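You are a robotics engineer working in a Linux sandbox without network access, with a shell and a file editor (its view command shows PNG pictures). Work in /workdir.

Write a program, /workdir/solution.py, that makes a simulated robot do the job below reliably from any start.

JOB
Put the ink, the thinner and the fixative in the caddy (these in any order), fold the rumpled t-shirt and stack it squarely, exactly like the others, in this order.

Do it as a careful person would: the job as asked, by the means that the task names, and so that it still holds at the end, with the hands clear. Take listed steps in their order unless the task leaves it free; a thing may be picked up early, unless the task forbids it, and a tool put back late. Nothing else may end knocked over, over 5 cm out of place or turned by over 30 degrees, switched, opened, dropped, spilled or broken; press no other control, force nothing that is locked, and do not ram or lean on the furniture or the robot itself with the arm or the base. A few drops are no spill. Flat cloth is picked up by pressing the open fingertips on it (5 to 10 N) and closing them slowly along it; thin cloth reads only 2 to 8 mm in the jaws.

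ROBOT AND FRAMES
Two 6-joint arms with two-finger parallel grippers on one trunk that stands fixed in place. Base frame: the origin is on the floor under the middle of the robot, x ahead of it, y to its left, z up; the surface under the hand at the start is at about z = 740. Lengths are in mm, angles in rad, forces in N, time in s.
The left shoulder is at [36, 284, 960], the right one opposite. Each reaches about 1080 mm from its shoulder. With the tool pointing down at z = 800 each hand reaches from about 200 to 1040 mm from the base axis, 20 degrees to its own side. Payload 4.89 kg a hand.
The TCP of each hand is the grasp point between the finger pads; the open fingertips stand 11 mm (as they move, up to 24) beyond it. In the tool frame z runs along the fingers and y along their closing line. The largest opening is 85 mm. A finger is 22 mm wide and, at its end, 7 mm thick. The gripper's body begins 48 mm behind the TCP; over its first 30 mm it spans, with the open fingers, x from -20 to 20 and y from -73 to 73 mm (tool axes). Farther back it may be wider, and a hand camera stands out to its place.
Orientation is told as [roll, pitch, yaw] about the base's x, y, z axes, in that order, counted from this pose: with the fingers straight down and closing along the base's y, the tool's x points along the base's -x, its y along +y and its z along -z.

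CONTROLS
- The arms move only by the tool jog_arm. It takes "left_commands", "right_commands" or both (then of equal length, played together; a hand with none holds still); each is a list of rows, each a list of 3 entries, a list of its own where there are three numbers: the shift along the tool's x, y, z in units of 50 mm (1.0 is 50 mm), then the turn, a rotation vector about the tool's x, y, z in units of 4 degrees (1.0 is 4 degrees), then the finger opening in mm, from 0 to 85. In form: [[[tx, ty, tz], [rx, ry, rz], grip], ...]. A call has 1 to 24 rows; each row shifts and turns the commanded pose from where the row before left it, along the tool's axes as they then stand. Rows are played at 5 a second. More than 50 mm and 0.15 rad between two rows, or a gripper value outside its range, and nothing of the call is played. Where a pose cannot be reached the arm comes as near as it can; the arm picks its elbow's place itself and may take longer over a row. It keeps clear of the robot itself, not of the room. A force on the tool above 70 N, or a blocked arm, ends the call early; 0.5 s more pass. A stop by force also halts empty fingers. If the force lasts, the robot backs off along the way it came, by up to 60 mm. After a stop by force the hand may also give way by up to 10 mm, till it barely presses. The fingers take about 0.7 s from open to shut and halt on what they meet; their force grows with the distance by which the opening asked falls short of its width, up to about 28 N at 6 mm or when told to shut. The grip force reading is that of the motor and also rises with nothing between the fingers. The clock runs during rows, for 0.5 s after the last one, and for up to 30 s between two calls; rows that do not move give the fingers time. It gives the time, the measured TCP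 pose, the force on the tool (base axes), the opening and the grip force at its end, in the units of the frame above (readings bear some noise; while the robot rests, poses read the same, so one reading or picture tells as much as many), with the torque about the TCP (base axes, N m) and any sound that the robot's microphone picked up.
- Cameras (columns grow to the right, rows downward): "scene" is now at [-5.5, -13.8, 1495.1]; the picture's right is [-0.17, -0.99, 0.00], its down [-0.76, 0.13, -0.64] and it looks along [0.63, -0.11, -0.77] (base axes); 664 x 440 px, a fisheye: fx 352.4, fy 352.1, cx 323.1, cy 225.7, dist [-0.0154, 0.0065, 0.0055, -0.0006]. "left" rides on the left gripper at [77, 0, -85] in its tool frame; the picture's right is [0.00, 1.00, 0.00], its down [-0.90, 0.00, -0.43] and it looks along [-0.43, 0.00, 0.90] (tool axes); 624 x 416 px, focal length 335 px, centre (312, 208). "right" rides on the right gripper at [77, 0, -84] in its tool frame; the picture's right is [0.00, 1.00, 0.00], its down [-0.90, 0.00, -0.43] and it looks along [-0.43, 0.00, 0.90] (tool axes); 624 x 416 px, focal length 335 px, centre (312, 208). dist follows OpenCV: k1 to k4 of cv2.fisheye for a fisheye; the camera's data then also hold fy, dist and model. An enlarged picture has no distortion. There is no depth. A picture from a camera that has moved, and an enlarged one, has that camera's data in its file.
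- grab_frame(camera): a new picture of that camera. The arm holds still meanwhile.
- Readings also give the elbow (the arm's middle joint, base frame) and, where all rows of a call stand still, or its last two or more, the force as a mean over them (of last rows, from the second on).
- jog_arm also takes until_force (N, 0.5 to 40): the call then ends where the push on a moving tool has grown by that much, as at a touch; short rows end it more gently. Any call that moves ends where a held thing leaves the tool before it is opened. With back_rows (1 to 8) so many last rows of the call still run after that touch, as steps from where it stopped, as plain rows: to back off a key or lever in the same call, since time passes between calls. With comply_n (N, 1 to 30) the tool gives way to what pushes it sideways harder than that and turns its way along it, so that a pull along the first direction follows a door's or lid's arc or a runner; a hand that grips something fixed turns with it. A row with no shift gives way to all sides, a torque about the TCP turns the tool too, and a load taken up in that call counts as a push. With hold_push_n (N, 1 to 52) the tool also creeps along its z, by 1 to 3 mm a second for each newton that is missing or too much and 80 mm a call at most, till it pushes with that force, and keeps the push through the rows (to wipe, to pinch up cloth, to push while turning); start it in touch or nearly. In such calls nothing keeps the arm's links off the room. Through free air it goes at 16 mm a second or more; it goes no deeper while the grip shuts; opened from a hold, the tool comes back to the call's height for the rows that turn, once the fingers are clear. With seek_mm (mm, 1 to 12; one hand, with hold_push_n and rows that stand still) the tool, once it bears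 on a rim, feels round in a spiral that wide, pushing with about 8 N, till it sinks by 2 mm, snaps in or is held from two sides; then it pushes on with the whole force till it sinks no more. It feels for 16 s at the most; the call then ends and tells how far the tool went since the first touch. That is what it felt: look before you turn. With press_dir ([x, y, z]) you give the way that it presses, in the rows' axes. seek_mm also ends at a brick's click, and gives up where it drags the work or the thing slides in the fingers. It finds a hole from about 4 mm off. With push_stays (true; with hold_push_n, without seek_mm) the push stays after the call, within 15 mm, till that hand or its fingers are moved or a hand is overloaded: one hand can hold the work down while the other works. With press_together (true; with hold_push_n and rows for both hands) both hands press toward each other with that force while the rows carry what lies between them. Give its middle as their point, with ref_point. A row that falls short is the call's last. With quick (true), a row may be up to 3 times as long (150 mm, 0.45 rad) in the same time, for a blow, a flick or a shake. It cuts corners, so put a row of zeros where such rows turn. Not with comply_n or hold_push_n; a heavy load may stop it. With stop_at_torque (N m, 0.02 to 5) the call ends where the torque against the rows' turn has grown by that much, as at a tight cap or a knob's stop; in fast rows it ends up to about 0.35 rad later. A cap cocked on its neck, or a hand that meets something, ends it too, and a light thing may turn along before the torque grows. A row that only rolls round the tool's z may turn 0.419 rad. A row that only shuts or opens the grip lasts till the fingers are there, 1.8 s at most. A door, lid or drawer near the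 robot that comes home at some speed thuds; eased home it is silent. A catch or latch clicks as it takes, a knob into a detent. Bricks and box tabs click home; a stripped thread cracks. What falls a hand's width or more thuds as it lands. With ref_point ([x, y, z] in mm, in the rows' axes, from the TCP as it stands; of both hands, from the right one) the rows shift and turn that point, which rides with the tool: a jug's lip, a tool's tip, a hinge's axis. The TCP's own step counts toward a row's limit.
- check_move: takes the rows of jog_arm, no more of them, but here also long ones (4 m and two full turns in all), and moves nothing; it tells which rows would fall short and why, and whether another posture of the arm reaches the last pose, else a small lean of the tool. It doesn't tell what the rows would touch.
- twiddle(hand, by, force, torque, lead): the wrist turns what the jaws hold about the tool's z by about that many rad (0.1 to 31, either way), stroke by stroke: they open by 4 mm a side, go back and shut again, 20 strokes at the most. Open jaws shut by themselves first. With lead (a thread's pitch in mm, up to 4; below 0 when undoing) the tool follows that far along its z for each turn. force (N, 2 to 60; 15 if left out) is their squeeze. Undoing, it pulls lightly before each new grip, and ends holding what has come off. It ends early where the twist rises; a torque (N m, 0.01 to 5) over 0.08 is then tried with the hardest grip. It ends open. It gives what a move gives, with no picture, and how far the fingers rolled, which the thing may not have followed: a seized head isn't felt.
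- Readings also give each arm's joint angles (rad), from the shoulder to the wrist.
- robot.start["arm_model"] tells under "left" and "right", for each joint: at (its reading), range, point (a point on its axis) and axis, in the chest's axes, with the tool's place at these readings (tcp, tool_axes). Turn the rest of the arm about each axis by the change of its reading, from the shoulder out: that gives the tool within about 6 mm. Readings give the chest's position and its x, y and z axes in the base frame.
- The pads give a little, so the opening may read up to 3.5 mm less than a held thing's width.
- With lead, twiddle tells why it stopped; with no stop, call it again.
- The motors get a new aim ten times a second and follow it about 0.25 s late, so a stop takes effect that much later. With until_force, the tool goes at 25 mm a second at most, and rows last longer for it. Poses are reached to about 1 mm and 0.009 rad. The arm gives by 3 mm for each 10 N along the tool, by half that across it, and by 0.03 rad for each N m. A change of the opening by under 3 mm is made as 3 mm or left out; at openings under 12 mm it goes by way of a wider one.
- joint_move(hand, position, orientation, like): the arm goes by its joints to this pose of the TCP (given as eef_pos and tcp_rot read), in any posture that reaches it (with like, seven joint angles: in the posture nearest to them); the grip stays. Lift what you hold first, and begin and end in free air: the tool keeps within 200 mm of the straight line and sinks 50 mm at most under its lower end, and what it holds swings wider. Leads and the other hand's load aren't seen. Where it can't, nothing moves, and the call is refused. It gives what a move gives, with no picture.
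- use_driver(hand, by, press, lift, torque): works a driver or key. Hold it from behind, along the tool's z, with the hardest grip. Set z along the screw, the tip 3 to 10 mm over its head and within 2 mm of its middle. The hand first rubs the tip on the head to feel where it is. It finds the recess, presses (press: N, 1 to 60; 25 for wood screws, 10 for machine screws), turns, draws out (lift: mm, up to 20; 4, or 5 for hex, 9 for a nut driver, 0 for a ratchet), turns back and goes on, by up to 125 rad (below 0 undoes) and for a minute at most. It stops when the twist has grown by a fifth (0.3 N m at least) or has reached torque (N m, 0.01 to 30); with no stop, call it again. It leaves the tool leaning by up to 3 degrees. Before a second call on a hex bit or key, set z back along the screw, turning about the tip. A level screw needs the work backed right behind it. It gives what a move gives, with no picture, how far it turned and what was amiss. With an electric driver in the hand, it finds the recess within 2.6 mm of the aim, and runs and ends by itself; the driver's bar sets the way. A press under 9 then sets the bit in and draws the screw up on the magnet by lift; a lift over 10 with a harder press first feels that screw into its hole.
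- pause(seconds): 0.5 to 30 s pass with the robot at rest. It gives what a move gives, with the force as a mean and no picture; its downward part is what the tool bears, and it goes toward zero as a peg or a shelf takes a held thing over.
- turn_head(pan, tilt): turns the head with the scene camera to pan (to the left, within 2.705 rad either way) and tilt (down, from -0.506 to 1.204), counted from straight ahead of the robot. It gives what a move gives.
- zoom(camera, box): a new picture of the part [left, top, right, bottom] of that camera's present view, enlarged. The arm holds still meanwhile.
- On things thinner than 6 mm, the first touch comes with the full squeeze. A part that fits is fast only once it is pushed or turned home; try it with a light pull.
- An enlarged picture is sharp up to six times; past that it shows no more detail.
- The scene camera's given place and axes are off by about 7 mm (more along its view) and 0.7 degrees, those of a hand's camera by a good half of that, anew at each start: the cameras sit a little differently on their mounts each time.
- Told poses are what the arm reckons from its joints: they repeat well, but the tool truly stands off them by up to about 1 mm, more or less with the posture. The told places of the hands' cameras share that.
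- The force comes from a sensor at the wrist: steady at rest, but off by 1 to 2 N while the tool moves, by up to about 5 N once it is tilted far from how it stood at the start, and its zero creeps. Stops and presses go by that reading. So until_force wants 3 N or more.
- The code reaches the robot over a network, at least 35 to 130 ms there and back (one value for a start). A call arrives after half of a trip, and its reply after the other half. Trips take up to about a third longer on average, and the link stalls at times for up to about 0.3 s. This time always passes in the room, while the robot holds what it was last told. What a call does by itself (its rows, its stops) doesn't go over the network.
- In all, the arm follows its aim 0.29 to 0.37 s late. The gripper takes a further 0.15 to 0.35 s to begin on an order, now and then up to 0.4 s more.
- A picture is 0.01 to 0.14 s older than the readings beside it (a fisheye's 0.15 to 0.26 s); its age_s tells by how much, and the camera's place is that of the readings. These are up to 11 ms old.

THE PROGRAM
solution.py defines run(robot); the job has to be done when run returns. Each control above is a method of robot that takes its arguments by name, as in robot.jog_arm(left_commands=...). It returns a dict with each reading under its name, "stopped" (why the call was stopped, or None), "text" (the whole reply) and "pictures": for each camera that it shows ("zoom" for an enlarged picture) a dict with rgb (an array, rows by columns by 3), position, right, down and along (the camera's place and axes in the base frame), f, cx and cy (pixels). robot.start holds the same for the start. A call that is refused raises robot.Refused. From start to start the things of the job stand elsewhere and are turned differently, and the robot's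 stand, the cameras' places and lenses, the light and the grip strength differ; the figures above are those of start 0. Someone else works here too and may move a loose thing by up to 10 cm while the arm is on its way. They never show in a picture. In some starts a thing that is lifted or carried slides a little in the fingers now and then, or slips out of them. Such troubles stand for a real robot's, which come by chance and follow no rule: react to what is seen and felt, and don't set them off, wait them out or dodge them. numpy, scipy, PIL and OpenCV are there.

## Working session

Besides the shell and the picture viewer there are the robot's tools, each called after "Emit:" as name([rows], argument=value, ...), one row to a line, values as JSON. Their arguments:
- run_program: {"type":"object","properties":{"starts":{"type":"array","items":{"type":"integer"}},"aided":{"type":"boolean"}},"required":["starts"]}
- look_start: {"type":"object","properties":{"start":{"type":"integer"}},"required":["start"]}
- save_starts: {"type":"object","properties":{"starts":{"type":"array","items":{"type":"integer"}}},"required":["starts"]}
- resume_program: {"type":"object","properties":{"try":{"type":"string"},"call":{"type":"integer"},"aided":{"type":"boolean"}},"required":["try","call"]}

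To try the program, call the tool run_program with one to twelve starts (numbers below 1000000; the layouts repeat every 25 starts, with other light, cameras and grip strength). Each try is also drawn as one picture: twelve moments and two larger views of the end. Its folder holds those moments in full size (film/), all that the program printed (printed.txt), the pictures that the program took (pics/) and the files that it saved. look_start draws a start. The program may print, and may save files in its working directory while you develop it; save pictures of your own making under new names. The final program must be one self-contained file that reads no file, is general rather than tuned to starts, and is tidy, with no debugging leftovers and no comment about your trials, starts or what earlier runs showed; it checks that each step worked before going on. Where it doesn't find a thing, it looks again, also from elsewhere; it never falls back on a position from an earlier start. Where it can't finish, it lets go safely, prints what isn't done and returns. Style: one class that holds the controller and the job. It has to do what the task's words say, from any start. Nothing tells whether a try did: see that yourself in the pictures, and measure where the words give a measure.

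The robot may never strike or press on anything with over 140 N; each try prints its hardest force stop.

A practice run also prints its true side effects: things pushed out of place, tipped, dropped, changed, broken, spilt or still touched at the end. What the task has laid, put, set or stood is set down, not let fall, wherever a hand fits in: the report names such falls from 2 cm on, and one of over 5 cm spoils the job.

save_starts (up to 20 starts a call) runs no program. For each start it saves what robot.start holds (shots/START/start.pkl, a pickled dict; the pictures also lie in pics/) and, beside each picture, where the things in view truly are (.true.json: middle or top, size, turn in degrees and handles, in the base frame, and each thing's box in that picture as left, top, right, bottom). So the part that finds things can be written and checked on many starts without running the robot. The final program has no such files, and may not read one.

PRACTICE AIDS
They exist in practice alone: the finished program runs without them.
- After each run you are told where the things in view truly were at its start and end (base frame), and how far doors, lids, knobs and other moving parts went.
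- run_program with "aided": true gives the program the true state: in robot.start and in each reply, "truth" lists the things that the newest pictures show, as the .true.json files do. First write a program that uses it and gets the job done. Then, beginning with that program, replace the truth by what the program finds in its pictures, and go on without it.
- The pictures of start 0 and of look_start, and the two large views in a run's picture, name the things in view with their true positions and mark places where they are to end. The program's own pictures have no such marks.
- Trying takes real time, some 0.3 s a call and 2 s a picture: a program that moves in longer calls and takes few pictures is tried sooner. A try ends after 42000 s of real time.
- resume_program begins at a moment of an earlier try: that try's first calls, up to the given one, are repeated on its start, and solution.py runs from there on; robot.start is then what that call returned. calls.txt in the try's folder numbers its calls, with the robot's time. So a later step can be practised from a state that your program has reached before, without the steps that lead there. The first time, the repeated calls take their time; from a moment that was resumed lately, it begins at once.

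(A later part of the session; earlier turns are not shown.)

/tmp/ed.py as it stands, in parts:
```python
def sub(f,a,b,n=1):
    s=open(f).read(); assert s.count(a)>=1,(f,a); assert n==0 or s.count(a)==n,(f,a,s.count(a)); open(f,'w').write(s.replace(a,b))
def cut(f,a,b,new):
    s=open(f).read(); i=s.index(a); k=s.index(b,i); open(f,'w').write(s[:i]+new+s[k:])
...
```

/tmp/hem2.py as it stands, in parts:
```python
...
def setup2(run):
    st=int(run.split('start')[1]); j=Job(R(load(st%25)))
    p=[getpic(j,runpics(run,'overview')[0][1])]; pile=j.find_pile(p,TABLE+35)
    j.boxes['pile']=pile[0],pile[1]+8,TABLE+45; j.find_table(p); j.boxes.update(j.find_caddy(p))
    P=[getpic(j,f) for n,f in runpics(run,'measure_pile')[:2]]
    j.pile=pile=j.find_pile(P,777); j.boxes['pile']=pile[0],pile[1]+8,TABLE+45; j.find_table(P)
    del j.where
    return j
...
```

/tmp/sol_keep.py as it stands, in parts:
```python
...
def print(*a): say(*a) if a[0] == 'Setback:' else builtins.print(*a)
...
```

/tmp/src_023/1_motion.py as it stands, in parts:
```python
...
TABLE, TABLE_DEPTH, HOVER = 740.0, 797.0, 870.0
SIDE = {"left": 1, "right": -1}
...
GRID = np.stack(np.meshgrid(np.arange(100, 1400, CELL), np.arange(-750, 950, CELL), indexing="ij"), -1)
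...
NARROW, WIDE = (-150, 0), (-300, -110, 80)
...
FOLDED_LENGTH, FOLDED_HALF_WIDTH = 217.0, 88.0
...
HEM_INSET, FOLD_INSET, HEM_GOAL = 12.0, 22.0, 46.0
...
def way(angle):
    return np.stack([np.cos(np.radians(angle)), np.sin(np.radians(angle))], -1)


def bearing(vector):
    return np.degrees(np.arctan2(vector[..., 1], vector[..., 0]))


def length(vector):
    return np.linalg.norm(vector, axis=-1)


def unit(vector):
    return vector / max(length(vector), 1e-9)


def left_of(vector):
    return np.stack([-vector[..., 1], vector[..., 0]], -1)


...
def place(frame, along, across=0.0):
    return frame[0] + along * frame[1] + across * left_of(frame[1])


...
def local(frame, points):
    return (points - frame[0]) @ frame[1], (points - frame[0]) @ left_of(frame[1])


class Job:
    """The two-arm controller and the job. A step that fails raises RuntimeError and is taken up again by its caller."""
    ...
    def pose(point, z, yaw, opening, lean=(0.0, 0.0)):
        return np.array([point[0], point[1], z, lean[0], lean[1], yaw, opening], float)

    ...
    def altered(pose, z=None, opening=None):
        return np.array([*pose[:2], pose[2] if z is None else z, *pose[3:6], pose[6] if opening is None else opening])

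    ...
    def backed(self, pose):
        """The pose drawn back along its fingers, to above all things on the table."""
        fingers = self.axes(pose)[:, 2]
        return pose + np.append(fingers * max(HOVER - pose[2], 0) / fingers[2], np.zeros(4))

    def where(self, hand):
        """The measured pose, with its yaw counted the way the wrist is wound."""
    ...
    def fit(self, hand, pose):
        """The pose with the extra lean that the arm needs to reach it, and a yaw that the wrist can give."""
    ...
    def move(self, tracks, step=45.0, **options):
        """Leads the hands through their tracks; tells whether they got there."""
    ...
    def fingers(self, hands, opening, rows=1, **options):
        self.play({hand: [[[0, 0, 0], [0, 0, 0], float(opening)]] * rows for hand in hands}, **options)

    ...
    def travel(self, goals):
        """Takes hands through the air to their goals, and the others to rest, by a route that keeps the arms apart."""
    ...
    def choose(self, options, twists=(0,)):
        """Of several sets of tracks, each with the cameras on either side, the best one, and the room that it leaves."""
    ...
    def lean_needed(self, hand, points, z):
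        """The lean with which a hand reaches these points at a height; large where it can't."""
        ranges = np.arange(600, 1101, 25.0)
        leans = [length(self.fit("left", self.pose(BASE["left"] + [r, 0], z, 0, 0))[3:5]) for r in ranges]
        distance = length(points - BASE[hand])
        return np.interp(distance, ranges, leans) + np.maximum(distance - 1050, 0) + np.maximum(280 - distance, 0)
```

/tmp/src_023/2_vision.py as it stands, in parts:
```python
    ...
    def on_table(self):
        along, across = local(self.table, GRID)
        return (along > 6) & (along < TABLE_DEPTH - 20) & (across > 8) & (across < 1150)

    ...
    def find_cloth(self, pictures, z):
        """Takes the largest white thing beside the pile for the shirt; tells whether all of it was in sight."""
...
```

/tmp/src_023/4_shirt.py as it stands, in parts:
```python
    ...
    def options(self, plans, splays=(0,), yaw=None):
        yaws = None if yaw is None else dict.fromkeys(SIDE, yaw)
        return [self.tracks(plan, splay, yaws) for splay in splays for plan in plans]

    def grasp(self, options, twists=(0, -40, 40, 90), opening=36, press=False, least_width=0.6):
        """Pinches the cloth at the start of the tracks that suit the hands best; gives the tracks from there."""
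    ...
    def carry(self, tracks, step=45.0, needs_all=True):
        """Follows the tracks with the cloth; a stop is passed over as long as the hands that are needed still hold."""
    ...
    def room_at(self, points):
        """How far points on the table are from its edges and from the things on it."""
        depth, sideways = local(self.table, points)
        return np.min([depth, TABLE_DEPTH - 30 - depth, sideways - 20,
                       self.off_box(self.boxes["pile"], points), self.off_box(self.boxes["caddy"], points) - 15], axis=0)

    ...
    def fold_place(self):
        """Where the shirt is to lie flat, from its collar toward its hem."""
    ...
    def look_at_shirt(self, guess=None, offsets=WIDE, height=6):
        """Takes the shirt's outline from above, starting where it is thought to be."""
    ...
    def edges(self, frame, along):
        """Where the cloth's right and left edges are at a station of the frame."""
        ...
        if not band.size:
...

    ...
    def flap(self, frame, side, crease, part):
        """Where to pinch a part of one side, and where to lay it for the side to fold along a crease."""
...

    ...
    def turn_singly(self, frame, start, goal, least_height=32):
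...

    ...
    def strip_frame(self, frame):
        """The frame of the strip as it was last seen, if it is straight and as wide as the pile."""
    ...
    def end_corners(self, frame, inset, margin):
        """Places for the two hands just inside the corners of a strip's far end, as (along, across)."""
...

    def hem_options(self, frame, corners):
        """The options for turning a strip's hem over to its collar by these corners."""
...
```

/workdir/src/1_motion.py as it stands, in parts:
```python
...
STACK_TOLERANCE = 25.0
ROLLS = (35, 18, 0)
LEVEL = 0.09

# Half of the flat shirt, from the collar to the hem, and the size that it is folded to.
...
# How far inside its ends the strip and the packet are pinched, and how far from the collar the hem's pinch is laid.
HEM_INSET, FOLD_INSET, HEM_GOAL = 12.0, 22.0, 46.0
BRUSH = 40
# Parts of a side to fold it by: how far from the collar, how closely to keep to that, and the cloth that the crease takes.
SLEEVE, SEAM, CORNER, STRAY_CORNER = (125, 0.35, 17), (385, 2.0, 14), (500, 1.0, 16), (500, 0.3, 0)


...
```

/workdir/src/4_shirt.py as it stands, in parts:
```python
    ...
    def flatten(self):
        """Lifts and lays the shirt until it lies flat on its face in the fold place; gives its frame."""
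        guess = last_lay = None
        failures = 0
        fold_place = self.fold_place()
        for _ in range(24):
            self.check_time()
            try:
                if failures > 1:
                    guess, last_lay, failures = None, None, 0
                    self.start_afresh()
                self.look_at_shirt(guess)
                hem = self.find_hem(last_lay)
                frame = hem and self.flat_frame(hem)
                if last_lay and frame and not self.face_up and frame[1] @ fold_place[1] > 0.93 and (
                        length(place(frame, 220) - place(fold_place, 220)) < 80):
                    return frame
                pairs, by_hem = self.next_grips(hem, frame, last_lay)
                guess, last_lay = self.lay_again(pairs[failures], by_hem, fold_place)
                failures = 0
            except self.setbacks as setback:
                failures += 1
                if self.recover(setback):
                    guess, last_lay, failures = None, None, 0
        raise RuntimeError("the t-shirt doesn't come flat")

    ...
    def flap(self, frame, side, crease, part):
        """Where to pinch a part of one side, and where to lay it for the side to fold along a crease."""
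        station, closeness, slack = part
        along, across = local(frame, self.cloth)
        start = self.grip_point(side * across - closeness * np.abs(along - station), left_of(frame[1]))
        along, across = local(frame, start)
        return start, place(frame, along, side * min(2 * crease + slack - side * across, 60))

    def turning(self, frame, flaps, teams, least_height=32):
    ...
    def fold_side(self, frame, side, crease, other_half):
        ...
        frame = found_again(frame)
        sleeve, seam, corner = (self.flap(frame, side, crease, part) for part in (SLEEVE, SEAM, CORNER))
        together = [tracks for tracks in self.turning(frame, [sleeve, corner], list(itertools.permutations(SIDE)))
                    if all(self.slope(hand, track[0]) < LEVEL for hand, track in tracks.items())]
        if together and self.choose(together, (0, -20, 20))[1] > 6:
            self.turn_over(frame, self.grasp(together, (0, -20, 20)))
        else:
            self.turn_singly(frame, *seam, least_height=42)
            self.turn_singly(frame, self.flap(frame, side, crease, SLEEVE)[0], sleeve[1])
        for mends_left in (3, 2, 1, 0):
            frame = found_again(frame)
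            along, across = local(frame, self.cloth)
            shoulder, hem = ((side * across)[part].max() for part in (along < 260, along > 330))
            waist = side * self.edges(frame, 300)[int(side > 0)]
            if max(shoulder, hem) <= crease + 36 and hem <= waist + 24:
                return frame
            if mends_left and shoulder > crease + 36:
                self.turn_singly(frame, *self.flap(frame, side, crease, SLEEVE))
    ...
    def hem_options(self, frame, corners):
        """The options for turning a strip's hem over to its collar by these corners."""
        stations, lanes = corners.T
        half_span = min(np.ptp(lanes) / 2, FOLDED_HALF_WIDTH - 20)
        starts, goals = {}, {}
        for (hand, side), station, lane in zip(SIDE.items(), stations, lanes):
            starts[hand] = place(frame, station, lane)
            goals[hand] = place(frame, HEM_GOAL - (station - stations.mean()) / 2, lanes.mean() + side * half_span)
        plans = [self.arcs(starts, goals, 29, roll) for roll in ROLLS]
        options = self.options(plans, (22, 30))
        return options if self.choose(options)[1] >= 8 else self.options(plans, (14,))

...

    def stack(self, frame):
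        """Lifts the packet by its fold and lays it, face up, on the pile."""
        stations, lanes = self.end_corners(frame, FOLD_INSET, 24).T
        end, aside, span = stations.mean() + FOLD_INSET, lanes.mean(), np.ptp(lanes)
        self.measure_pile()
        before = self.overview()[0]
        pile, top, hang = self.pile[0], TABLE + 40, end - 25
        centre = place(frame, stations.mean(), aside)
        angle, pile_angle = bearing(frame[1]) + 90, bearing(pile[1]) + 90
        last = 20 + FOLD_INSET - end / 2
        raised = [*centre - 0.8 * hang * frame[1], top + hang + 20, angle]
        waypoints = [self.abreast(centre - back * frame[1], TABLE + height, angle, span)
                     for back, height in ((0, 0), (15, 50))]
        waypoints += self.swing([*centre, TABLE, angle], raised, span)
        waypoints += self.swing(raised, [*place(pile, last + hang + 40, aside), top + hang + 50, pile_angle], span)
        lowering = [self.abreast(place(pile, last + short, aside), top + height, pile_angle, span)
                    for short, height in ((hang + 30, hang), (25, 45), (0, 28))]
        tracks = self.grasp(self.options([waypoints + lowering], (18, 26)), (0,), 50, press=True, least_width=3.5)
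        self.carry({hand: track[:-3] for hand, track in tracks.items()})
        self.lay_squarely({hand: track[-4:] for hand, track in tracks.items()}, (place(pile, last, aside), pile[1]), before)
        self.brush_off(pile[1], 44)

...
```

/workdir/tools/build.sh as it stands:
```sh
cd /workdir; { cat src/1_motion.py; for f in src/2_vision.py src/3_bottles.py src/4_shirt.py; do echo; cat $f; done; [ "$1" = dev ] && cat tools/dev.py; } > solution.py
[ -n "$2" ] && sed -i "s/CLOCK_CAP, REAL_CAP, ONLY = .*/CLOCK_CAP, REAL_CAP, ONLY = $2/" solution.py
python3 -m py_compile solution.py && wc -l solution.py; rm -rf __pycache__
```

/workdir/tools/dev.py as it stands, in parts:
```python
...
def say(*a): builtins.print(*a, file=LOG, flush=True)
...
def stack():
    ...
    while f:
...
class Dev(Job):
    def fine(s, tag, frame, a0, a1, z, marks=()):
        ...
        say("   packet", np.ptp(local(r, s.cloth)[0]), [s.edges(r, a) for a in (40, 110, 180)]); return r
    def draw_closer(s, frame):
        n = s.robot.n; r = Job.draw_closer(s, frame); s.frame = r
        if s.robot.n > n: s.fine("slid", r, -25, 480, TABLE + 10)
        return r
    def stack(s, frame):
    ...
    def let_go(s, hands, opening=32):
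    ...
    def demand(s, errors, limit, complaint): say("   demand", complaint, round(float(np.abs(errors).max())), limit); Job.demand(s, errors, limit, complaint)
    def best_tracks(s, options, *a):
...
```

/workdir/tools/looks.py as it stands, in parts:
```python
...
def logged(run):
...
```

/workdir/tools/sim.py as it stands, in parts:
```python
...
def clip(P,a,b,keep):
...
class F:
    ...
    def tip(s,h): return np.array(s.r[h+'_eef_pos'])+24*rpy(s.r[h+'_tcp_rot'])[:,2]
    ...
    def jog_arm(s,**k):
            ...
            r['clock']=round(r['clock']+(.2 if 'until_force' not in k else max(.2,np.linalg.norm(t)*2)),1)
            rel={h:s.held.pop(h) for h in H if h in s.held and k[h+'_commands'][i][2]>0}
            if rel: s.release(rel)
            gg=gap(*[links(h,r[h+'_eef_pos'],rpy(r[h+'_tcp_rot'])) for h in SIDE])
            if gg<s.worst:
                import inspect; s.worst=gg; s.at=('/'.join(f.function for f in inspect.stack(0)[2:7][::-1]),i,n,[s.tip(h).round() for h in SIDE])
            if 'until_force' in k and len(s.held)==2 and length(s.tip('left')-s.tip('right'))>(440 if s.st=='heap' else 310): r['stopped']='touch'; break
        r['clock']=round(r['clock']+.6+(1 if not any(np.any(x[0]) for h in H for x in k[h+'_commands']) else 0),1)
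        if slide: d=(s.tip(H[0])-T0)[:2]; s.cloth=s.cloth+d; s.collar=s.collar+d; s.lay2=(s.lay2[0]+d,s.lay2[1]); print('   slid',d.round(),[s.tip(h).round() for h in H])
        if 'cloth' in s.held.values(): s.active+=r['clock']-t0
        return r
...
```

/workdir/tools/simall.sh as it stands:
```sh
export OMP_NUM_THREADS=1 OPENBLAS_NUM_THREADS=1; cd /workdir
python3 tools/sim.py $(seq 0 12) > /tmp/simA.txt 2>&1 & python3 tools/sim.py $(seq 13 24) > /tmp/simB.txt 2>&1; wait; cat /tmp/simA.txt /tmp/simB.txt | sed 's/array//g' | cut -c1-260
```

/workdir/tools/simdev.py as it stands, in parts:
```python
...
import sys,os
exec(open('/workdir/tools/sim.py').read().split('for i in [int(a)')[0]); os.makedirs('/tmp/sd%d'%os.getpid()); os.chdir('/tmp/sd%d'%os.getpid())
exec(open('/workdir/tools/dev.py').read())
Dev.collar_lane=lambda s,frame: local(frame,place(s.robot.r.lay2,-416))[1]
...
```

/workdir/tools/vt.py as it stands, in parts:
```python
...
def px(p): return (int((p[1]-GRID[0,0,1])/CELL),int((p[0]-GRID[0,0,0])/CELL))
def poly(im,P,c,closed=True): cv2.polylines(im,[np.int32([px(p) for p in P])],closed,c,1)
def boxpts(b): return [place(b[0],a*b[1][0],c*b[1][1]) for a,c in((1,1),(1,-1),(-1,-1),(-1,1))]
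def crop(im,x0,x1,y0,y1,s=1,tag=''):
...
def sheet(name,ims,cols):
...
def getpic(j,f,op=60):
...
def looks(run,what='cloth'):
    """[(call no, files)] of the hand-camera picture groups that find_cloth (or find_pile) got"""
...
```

View /workdir/view/a.png

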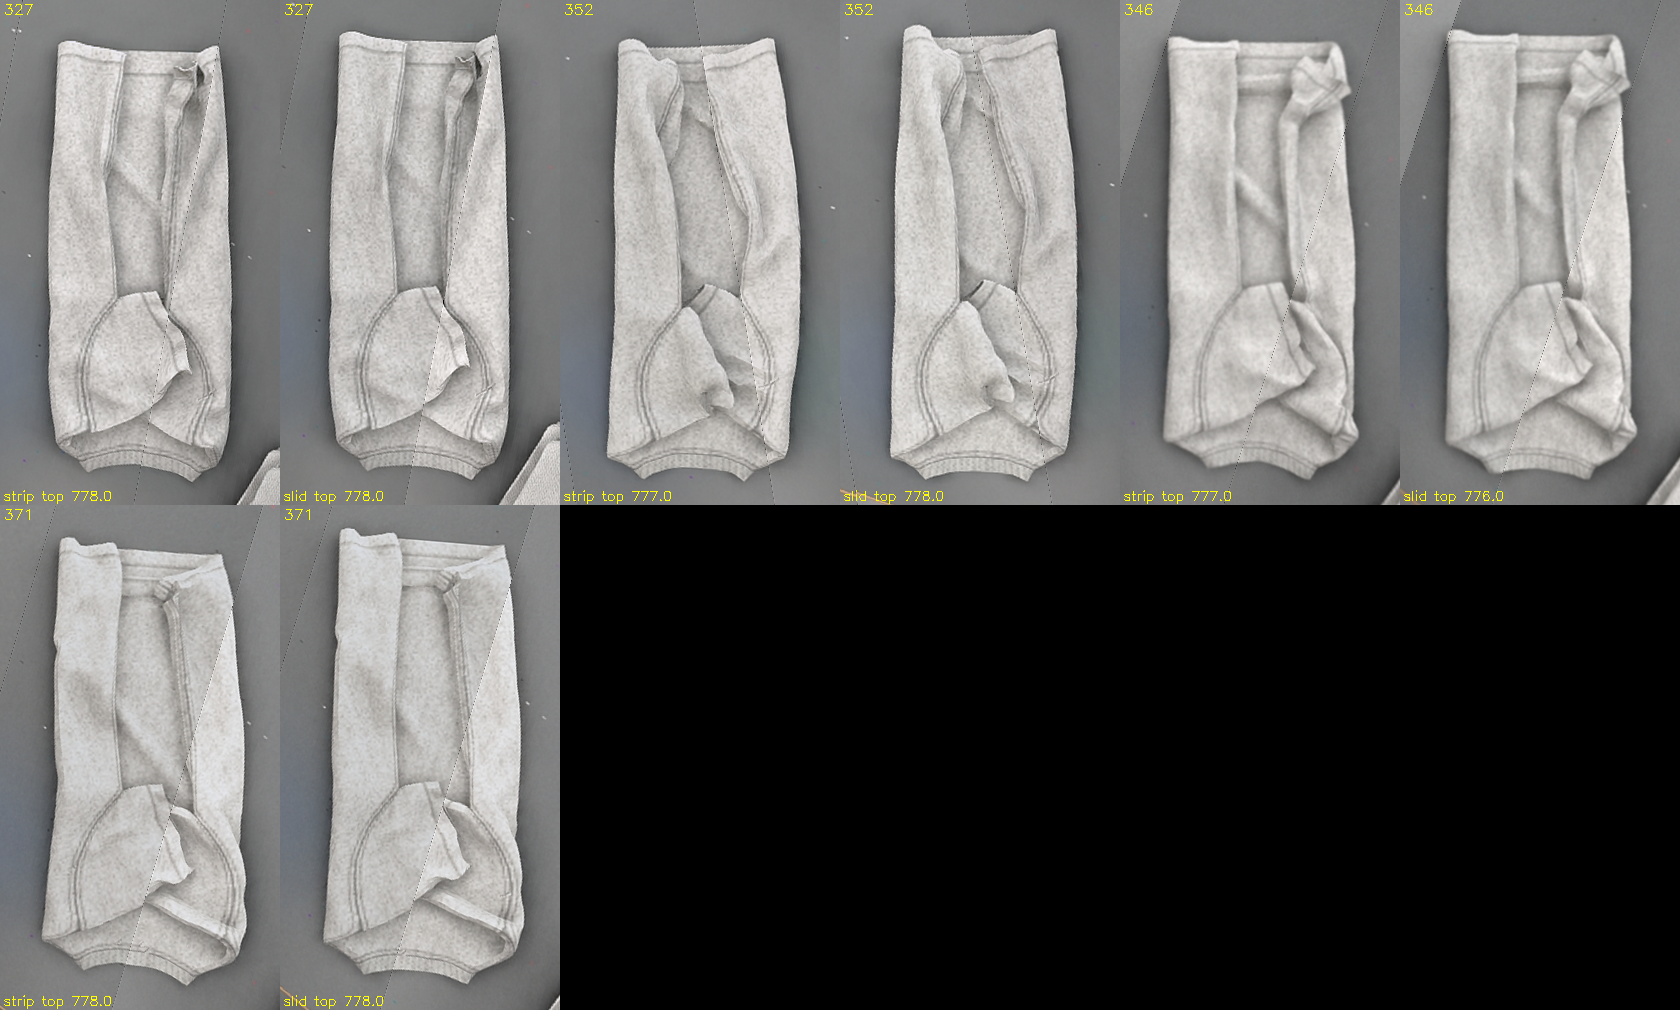

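View /workdir/view/b.png

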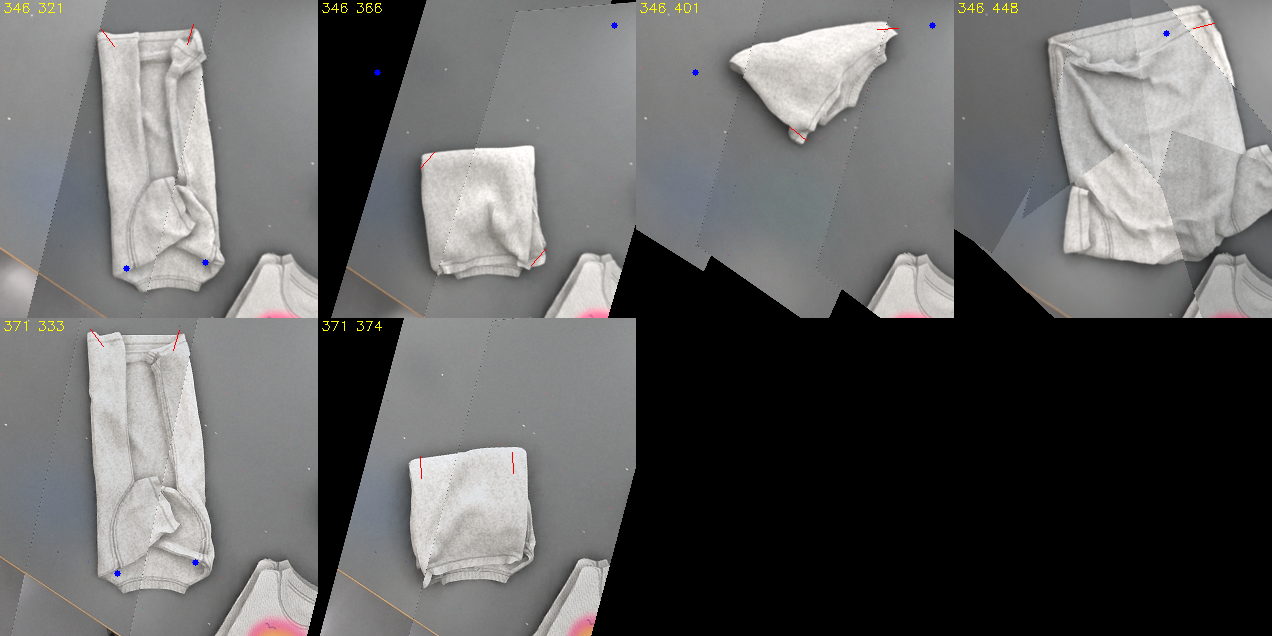

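```bash
cd /workdir && cat > /tmp/e1.py <<'E'
exec(open('/tmp/ed.py').read())
sub(M,'''ROLLS = (35, 18, 0)
LEVEL = 0.09
''','''# How far the fingers roll with a flap, how steep their closing line may be, and how far they brush a cloth's end.
ROLLS, LEVEL, BRUSH = (35, 18, 0), 0.09, 40
''')
sub(M,'''BRUSH = 40
# Parts of a side to fold it by: how far from the collar, how closely to keep to that, and the cloth that the crease takes.
SLEEVE, SEAM, CORNER, STRAY_CORNER = (125, 0.35, 17), (385, 2.0, 14), (500, 1.0, 16), (500, 0.3, 0)
''','''# Parts of a side to fold it by: how far from the collar, how closely to keep to that, the cloth that the crease takes,
# and how far from the middle the part lies unless it is bunched.
SLEEVE, SEAM, CORNER, STRAY_CORNER = (125, 0.35, 17, 220), (385, 2.0, 14, 0), (500, 1.0, 16, 0), (500, 0.3, 0, 0)
''')
sub(S,'''        station, closeness, slack = part
''','''        station, closeness, slack, full_reach = part
''')
sub(S,'''        return start, place(frame, along, side * min(2 * crease + slack - side * across, 60))
''','''        reach = side * across + np.clip((full_reach - side * across) / 2, 0, 18)
        return start, place(frame, along, side * min(2 * crease + slack - reach, 60))
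''')
sub(S,'''            self.turn_singly(frame, self.flap(frame, side, crease, SLEEVE)[0], sleeve[1])
''','''            start, goal = self.flap(frame, side, crease, SLEEVE)
            (station, _), lanes = local(frame, np.array([sleeve[1], goal]))
            self.turn_singly(frame, start, place(frame, station, side * min(side * lanes)))
''')
sub(S,'''                if last_lay and frame and not self.face_up and frame[1] @ fold_place[1] > 0.93 and (
''','''                if last_lay and last_lay[2] and frame and not self.face_up and frame[1] @ fold_place[1] > 0.93 and (
''')
sub(S,'''            starts[hand] = place(frame, station, lane)
''','''            skid = 0.2 * min(self.lean_needed(hand, place(frame, station, lane), TABLE), 35)
            starts[hand] = place(frame, station - skid, lane)
''')
cut(S,'    def draw_closer(','    def stack(self','''    def easing_shift(self, frame):
        """The shift of a strip's collar, the rest trailing after it, that brings its hem into easy reach."""
        def hardship(shift):
            axis = unit(place(frame, 280) - place(frame, COLLAR_GRIP) - shift)
            moved = place(frame, COLLAR_GRIP) + shift - COLLAR_GRIP * axis, axis
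            tracks, room = self.choose(self.hem_options(moved, corners))
            lean = max(length(self.fit(hand, track[0])[3:5]) for hand, track in tracks.items())
            overhang = -self.room_at(place(moved, *np.array(local(frame, self.outline))[..., None])).min()
            effort = 3 * shift.any() + 0.03 * length(shift) + 0.03 * abs(shift @ left_of(frame[1]))
            return max(lean - 31, 0) + max(20 - room, 0) + 0.5 * max(overhang + 8, 0) + effort

        corners, shifts = self.end_corners(frame, HEM_INSET, 20), [np.zeros(2)]
        if hardship(shifts[0]) > 4:
            shifts += [-distance * way(bearing(frame[1]) + turn) for distance in (45, 80, 115) for turn in (0, -25, 25)]
        return min(shifts, key=hardship)

    def draw_closer(self, frame, shift):
        """Drags a strip under fingertips pressed on its collar; gives its new frame."""
        grip = place(frame, COLLAR_GRIP)
        plans = [[{hand: np.append(point, TABLE)} for point in (grip, grip + shift)] for hand in SIDE]
        (hand, (start, _)), = self.best_tracks(self.options(plans, yaw=bearing(frame[1]))).items()
        self.travel({hand: self.altered(self.backed(self.fit(hand, start)), opening=36)})
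        self.move({hand: [self.altered(start, z, 36) for z in (TABLE + 30, TABLE + 1)]})
        self.fingers([hand], 36, rows=4, hold_push_n=6)
        self.move({hand: [self.where(hand) + self.pose(shift, 0, 0, 0)]}, 15, hold_push_n=6)
        self.look_at_shirt(place(frame, 220) + shift, height=10)
        return self.strip_frame(frame)

    def fold_hem(self, frame):
        """Folds the hem up to the collar; gives the packet's frame."""
        for _ in range(2):
            shift = self.easing_shift(frame)
            if not shift.any():
                break
            frame = self.draw_closer(frame, shift)
        tracks = self.grasp(self.hem_options(frame, self.end_corners(frame, HEM_INSET, 20)), (0,), press=True)
        self.carry(tracks, 30, needs_all=False)
        self.let_go(SIDE, 50)
        self.look_at_shirt(place(frame, 115), NARROW, height=16)
        along = local(frame, self.cloth)[0]
        axis = unit(place(frame, along.max() - 35, self.edges(frame, along.max() - 35).mean()) - frame[0])
        frame = frame[0] + along.min() * axis, axis
        self.demand(np.ptp(along) - FOLDED_LENGTH - 5, 23, "the packet is not as long as the pile")
        self.demand(local(frame, self.cloth)[1], FOLDED_HALF_WIDTH + 31, "the hem isn't folded straight")
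        return frame

''')
sub(M,'''HEM_INSET, FOLD_INSET, HEM_GOAL = 12.0, 22.0, 46.0
''','''HEM_INSET, FOLD_INSET, HEM_GOAL = 12.0, 22.0, 46.0
# How far behind the collar's tips the fingers press to drag the strip.
COLLAR_GRIP = 36.0
''')
E
python3 /tmp/e1.py && cat /tmp/ed.py && python3 - <<'E'
s=open('/workdir/tools/dev.py').read()
s=s.replace('''    def draw_closer(s, frame):
        n = s.robot.n; r = Job.draw_closer(s, frame); s.frame = r
        if s.robot.n > n: s.fine("slid", r, -25, 480, TABLE + 10)
        return r''','''    def draw_closer(s, frame, shift):
        r = frame
        try: r = Job.draw_closer(s, frame, shift)
        finally: s.fine("slid", r, -25, 480, TABLE + 10); say("   drawn", shift, frame, r)
        return r''')
open('/workdir/tools/dev.py','w').write(s)
s=open('/workdir/tools/sim.py').read()
s=s.replace("if slide: d=(s.tip(H[0])-T0)[:2]; s.cloth=s.cloth+d; s.collar=s.collar+d; s.lay2=(s.lay2[0]+d,s.lay2[1]);","if slide: d=(s.tip(H[0])-T0)[:2]; f0=(T0[:2],s.lay2[1]); f1=(T0[:2]+d,unit(place(f0,244)-T0[:2]-d)); mv=lambda P:place(f1,*np.array(local(f0,P))[...,None]); s.cloth=mv(s.cloth); s.collar=mv(s.collar); s.lay2=(mv(s.lay2[0]),f1[1]);")
open('/workdir/tools/sim.py','w').write(s)
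E
cat > /tmp/hem3.py <<'E'
__name__='x'; import os; exec(open('/workdir/tools/looks.py').read()); __name__='x'; exec(open('/tmp/hem2.py').read())
ims=[]
for run in ('023_start327','023_start352','023_start346','023_start371','023_start348','023_start311','023_start330','023_start307'):
    j=setup2(run); G,fp=logged(run); L=[g for g in G if 'look_at_shirt/survey' in g['tag']]; i=[i for i,g in enumerate(L[:-1]) if g['tag'].startswith('fold_sides') and L[i+1]['tag'].startswith('fold_hem')][0]
    j.find_cloth([getpic(j,f) for f in L[i]['f']],TABLE+10); j.state=dict(j.state,clock=900); fr=j.strip_frame(fp); t0=time.process_time(); sh=j.easing_shift(fr); dt=time.process_time()-t0
    axis=unit(place(fr,244+36)-place(fr,36)-sh); mv=place(fr,36)+sh-36*axis,axis; c=j.end_corners(fr,12,20); out=[]
    for f in (fr,mv):
        t,room=j.choose(j.hem_options(f,c)); out.append((round(room),[j.fit(h,t[h][0])[:6].round() for h in t],[round(length(j.fit(h,t[h][0])[3:5])) for h in t]))
    print(run,fr[0].round(),round(bearing(fr[1])),'shift',np.round(local((0*sh,fr[1]),sh)),'cpu %.1f'%dt,*out,sep='\n   ' if 0 else ' ')
    im=np.zeros(GRID.shape[:2]+(3,),np.uint8); im[j.on_table()]=70
    for P,c in ((boxpts(j.boxes['pile']),(255,255,255)),(boxpts(j.boxes['caddy']),(80,120,255))): cv2.fillPoly(im,[np.int32([px(p) for p in P])],c)
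    poly(im,j.outline,(255,255,0)); poly(im,place(mv,*np.array(local(fr,j.outline))[...,None]),(255,0,255))
    ims.append(crop(im,200,1200,-420,500,1,run))
sheet('a',ims,4)
E
python3 /tmp/hem3.py | sed 's/array//g'
```

```text
def sub(f,a,b,n=1):
    s=open(f).read(); assert s.count(a)>=1,(f,a); assert n==0 or s.count(a)==n,(f,a,s.count(a)); open(f,'w').write(s.replace(a,b))
def cut(f,a,b,new):
    s=open(f).read(); i=s.index(a); k=s.index(b,i); open(f,'w').write(s[:i]+new+s[k:])
M,V,B,S=['/workdir/src/%s.py'%n for n in ('1_motion','2_vision','3_bottles','4_shirt')]
023_start327 [636. 166.] -9 shift [-73.  34.] cpu 6.7 (-41, [([1063.,  164.,  740.,   28.,  -17.,  -37.]), ([1036.,   37.,  740.,   50.,   28.,   33.])], [33, 58]) (38, [([998., 166., 740.,   9., -23., -79.]), ([956.,  43., 740.,  14.,  23.,  66.])], [24, 27])
023_start352 [645. 241.] -19 shift [-45.  -0.] cpu 7.1 (15, [([1065.,  155.,  740.,   28.,  -25.,  -49.]), ([1013.,   38.,  740.,   32.,   28., -134.])], [38, 42]) (33, [([1025.,  169.,  740.,   15.,  -23.,  -65.]), ([971.,  52., 740.,  20.,  24.,  55.])], [28, 31])
023_start346 [600.  95.] -7 shift [0. 0.] cpu 1.6 (30, [([1032.,  114.,  740.,   20.,  -26.,  -59.]), ([1010.,  -27.,  740.,   21.,   26., -124.])], [33, 34]) (30, [([1032.,  114.,  740.,   20.,  -26.,  -59.]), ([1010.,  -27.,  740.,   21.,   26., -124.])], [33, 34])
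023_start371 [617. 114.] -7 shift [-45.  -0.] cpu 5.6 (31, [([1051.,  125.,  740.,   25.,  -34.,  122.]), ([1020.,   -5.,  740.,   26.,   34., -123.])], [42, 43]) (30, [([1009.,  130.,  740.,   13.,  -24.,  -69.]), ([977.,  -0., 740.,  15.,  24.,  66.])], [28, 28])
023_start348 [546.  64.] -9 shift [0. 0.] cpu 0.8 (36, [([974.,  65., 740.,   8., -25., -80.]), ([951., -67., 740.,   4.,  22.,  80.])], [26, 22]) (36, [([974.,  65., 740.,   8., -25., -80.]), ([951., -67., 740.,   4.,  22.,  80.])], [26, 22])
023_start311 [361. 440.] -10 shift [0. 0.] cpu 0.7 (40, [([787., 436., 740.,  -3., -22., -98.]), ([770., 308., 740.,   9.,  27.,  77.])], [22, 28]) (40, [([787., 436., 740.,  -3., -22., -98.]), ([770., 308., 740.,   9.,  27.,  77.])], [22, 28])
023_start330 [419. 470.] -18 shift [0. 0.] cpu 0.6 (40, [([ 841.,  408.,  740.,   -7.,  -21., -109.]), ([798., 284., 740.,  13.,  25.,  71.])], [22, 28]) (40, [([ 841.,  408.,  740.,   -7.,  -21., -109.]), ([798., 284., 740.,  13.,  25.,  71.])], [22, 28])
023_start307 [487. 217.] -30 shift [0. 0.] cpu 0.1 (53, [([ 893.,   70.,  740.,   -9.,  -20., -119.]), ([826., -54., 740.,  11.,  19.,  61.])], [22, 22]) (53, [([ 893.,   70.,  740.,   -9.,  -20., -119.]), ([826., -54., 740.,  11.,  19.,  61.])], [22, 22])
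```

View /workdir/view/a.png

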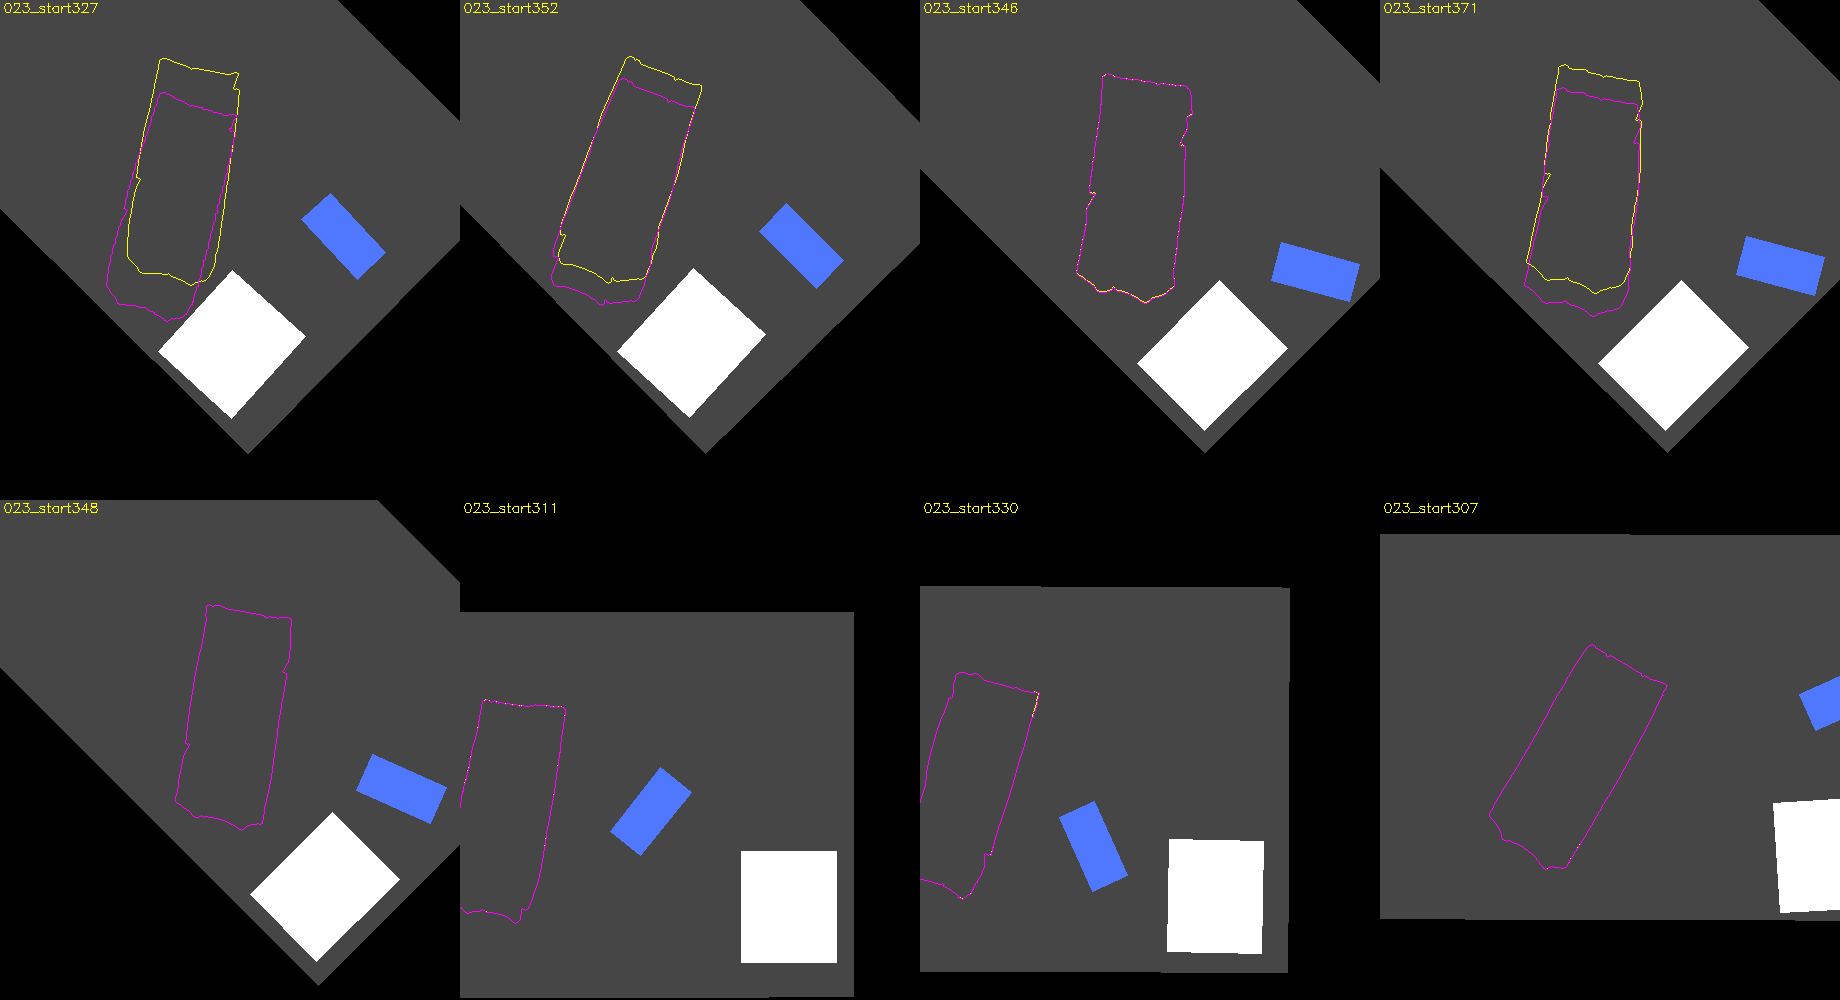

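```bash
cd /workdir && cat > /tmp/e2.py <<'E'
exec(open('/tmp/ed.py').read())
sub(S,"max(lean - 31, 0) + max(20 - room, 0) + 0.5 * max(overhang + 8, 0) + effort","max(lean - 29, 0) + max(20 - room, 0) + 0.5 * max(overhang + 14, 0) + effort")
sub(S,'''            shifts += [-distance * way(bearing(frame[1]) + turn) for distance in (45, 80, 115) for turn in (0, -25, 25)]
''','''            shifts += [-distance * way(bearing(frame[1]) + turn)
                       for distance in (45, 80, 115) for turn in (0, -18, 18, -36, 36)]
''')
E
python3 /tmp/e2.py; python3 /tmp/hem3.py | sed 's/array//g' | cut -c1-70; bash tools/simall.sh
```

```text
023_start327 [636. 166.] -9 shift [-65.  47.] cpu 9.9 (-41, [([1063., 
023_start352 [645. 241.] -19 shift [-36.  26.] cpu 10.8 (15, [([1065.,
023_start346 [600.  95.] -7 shift [-45.  -0.] cpu 6.2 (30, [([1032.,  
023_start371 [617. 114.] -7 shift [-45.  -0.] cpu 8.3 (31, [([1051.,  
023_start348 [546.  64.] -9 shift [0. 0.] cpu 0.9 (36, [([974.,  65., 
023_start311 [361. 440.] -10 shift [0. 0.] cpu 0.6 (40, [([787., 436.,
023_start330 [419. 470.] -18 shift [0. 0.] cpu 0.6 (40, [([ 841.,  408
023_start307 [487. 217.] -30 shift [0. 0.] cpu 0.2 (53, [([ 893.,   70
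   visible 0.77 pile [ 384. -141.] offset [-28.   2.] lean [  1. -18. -88.] [-1. 18. 92.]
0 done ones 2 calls 140 pics 43 clock 298.2 held 84 gap 52 lean 30 cpu 17 lay1 (([789., 309.]), -20) lay2 (([756., 242.]), -15) bot [-1.0, 48.0, -51.0] [-67.9  -3.6]
   visible 0.83 pile [ 350. -118.] offset [-26.   2.] lean [  1. -18. -88.] [-1. 18. 92.]
1 done ones 2 calls 140 pics 43 clock 299.0 held 83 gap 44 lean 22 cpu 16 lay1 (([816., 281.]), -20) lay2 (([769., 201.]), -15) bot [-51.0, -1.0, 49.0] [-68.   -3.7]
   visible 0.05 pile [516.  28.] offset [-27. -11.] lean [ -12.  -13. -132.] [12. 13. 48.]
2 done ones 4 calls 163 pics 49 clock 337.2 held 90 gap 60 lean 44 cpu 32 lay1 (([998., 111.]), 0) lay2 (([1010.,  109.]), -20) bot [51.0, -49.0, 1.0] [-66.5  -2.6]
   visible 0.71 pile [ 389. -192.] offset [-28.   8.] lean [ -0. -18. -91.] [ 0. 18. 89.]
3 done ones 2 calls 140 pics 43 clock 291.8 held 84 gap 32 lean 30 cpu 18 lay1 (([732., 156.]), -30) lay2 (([714.,  86.]), -30) bot [-1.0, -51.0, 49.0] [-67.8  -4.1]
   visible 0.82 pile [ 350. -141.] offset [-27.   2.] lean [  0. -18. -90.] [-1. 17. 90.]
4 done ones 2 calls 140 pics 43 clock 297.6 held 84 gap 43 lean 22 cpu 17 lay1 (([802., 238.]), -20) lay2 (([772., 166.]), -20) bot [49.0, -1.0, -51.0] [-67.8  -3.6]
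   visible 0.69 pile [409. -93.] offset [-29.   0.] lean [ -1. -18. -92.] [  1.  18. -92.]
5 done ones 2 calls 142 pics 43 clock 311.8 held 85 gap 27 lean 37 cpu 22 lay1 (([718., 436.]), 0) lay2 (([797., 354.]), -15) bot [1.0, 51.0, -49.0] [-67.4  -3.7]
   visible 0.92 pile [345. -70.] offset [-26.   0.] lean [  0. -18. -90.] [ 0. 18. 90.]
6 done ones 2 calls 140 pics 43 clock 299.4 held 83 gap 45 lean 22 cpu 18 lay1 (([788., 308.]), -10) lay2 (([755., 243.]), -15) bot [-51.0, -1.0, 49.0] [-67.8  -3.7]
   visible 0.21 pile [ 492. -387.] offset [-31.  16.] lean [  1. -18. -87.] [-1. 18. 93.]
7 done ones 2 calls 150 pics 46 clock 304.0 held 88 gap 32 lean 30 cpu 19 lay1 (([788., -42.]), -30) lay2 (([827.,  16.]), -30) bot [-1.0, 49.0, -51.0] [-67.3  -4.3]
   visible 0.81 pile [ 399. -123.] offset [-28.   2.] lean [  0. -18. -89.] [-0. 18. 91.]
8 done ones 2 calls 140 pics 43 clock 293.4 held 83 gap 53 lean 30 cpu 18 lay1 (([774., 279.]), -20) lay2 (([770., 200.]), -15) bot [-51.0, -1.0, 49.0] [-67.9  -3.9]
   visible 0.77 pile [ 353. -160.] offset [-27.   3.] lean [  0. -18. -89.] [-2. 17. 91.]
9 done ones 2 calls 140 pics 43 clock 293.6 held 84 gap 49 lean 22 cpu 18 lay1 (([760., 210.]), -20) lay2 (([759., 119.]), -25) bot [-1.0, 49.0, -51.0] [-67.3  -3.9]
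   visible 0.93 pile [401. -61.] offset [-28.  -0.] lean [  0. -18. -90.] [ 0. 18. 90.]
10 done ones 2 calls 140 pics 43 clock 297.2 held 83 gap 44 lean 30 cpu 17 lay1 (([746., 266.]), -20) lay2 (([759., 208.]), -20) bot [48.0, -51.0, -2.0] [-68.1  -3.4]
   visible 0.69 pile [ 387. -160.] offset [-28.   3.] lean [ -0. -18. -91.] [  0.  18. -91.]
11 done ones 2 calls 141 pics 43 clock 308.2 held 85 gap 26 lean 33 cpu 19 lay1 (([802., 406.]), -10) lay2 (([778., 362.]), -10) bot [-50.0, 50.0, 0.0] [-67.4  -3.9]
   visible 0.77 pile [ 370. -160.] offset [-27.   3.] lean [  0. -18. -90.] [ 0. 18. 90.]
12 done ones 2 calls 140 pics 43 clock 290.8 held 84 gap 50 lean 30 cpu 17 lay1 (([774., 197.]), -30) lay2 (([744., 151.]), -20) bot [49.0, -51.0, -1.0] [-67.9  -3.3]
   visible 0.87 pile [407.   3.] offset [-28.  -1.] lean [ -3. -18. -99.] [ 3. 18. 81.]
13 done ones 2 calls 140 pics 43 clock 303.6 held 84 gap 71 lean 29 cpu 19 lay1 (([788., 364.]), -10) lay2 (([787., 265.]), -20) bot [1.0, -49.0, 51.0] [-67.9  -3.7]
   visible 0.74 pile [ 400. -170.] offset [-28.   3.] lean [  0. -18. -90.] [ 0. 18. 90.]
14 done ones 2 calls 140 pics 43 clock 301.2 held 84 gap 40 lean 30 cpu 16 lay1 (([760., 335.]), -10) lay2 (([756., 256.]), -15) bot [1.0, 51.0, -48.0] [-68.1  -3.5]
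   visible 0.81 pile [398. -94.] offset [-28.   2.] lean [  2. -18. -85.] [-2. 18. 95.]
15 done ones 2 calls 140 pics 43 clock 297.6 held 83 gap 54 lean 30 cpu 16 lay1 (([746., 251.]), -20) lay2 (([759., 181.]), -20) bot [-51.0, 49.0, -1.0] [-68.1  -3.8]
   visible 0.58 pile [ 410. -240.] offset [-29.  10.] lean [  0. -18. -90.] [-0. 18. 90.]
16 done ones 2 calls 140 pics 43 clock 288.8 held 85 gap 63 lean 30 cpu 16 lay1 (([719., 113.]), -30) lay2 (([743.,  72.]), -30) bot [49.0, -51.0, -1.0] [-67.9  -3.8]
   visible 0.67 pile [ 403. -206.] offset [-28.   9.] lean [ -0. -18. -90.] [ 0. 18. 90.]
17 done ones 2 calls 140 pics 43 clock 302.0 held 84 gap 66 lean 30 cpu 17 lay1 (([773., 280.]), -20) lay2 (([769., 200.]), -15) bot [-51.0, -1.0, 49.0] [-67.1  -3.5]
   visible 0.97 pile [336.  19.] offset [-26.   1.] lean [  0. -18. -89.] [-0. 18. 91.]
18 done ones 2 calls 140 pics 43 clock 304.0 held 84 gap 38 lean 22 cpu 20 lay1 (([788., 322.]), -10) lay2 (([787., 277.]), -20) bot [-5.0, -55.0, 45.0] [-67.8  -3.7]
   visible 0.66 pile [ 392. -210.] offset [-28.   5.] lean [ -0. -18. -90.] [ 0. 18. 90.]
19 done ones 2 calls 140 pics 43 clock 289.6 held 84 gap 57 lean 30 cpu 17 lay1 (([690., 141.]), -30) lay2 (([728.,  86.]), -30) bot [49.0, -1.0, -51.0] [-67.9  -3.8]
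   visible 0.68 pile [ 457. -212.] offset [-30.   8.] lean [ -1. -18. -92.] [ 1. 18. 88.]
20 done ones 2 calls 142 pics 43 clock 293.6 held 84 gap 50 lean 30 cpu 18 lay1 (([760., 140.]), -30) lay2 (([827.,  44.]), -30) bot [49.0, -1.0, -51.0] [-67.8  -4.8]
   slid [-45.  -2.] [([600., 129., 741.])]
   visible 0.39 pile [486. -82.] offset [-28.  -8.] lean [ -12.  -13. -133.] [12. 13. 47.]
21 done ones 2 calls 160 pics 49 clock 334.0 held 85 gap 13 lean 43 cpu 32 lay1 (([970.,   1.]), 0) lay2 (([968.,  47.]), -12) bot [49.0, -1.0, -51.0] [-66.5  -3.6]
      worst ('fold_sides/fold_side/grasp/travel/move', 23, 24, [([ 668., -101.,  871.]), ([ 952., -110.,  870.])])
   visible 0.92 pile [370. -61.] offset [-27.  -0.] lean [ -0. -18. -90.] [ 0. 18. 90.]
22 done ones 2 calls 140 pics 43 clock 294.0 held 83 gap 50 lean 30 cpu 18 lay1 (([788., 265.]), -20) lay2 (([730., 208.]), -20) bot [49.0, -51.0, -1.0] [-67.8  -4.8]
   visible 0.65 pile [ 420. -150.] offset [-28.  -5.] lean [ -13.  -13. -134.] [12. 13. 46.]
23 done ones 2 calls 153 pics 46 clock 316.0 held 85 gap 38 lean 28 cpu 22 lay1 (([942.,   1.]), 0) lay2 (([959.,  11.]), -10) bot [-1.0, -52.0, 49.0] [-66.3  -3.6]
   visible 0.79 pile [ 343. -136.] offset [-26.   3.] lean [  1. -18. -86.] [-2. 18. 94.]
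24 done ones 2 calls 140 pics 43 clock 290.4 held 84 gap 48 lean 30 cpu 17 lay1 (([774., 211.]), -20) lay2 (([731., 133.]), -25) bot [49.0, -51.0, -1.0] [-67.7  -3.7]
```

```bash
cd /workdir && bash tools/build.sh dev && cp solution.py runs/sol_024.py && rm -rf /tmp/src_024 && cp -r src /tmp/src_024 && python3 tools/simdev.py 21 2>&1 | tail -3
```

```text
1629 solution.py
   demand the packet is not as long as the pile 8 23
   demand the hem isn't folded straight 93 119.0
   packet 231.78460107402105 [([-89.8,  93.4]), ([-88.1,  92. ]), ([-89.8,  90.2])]
```

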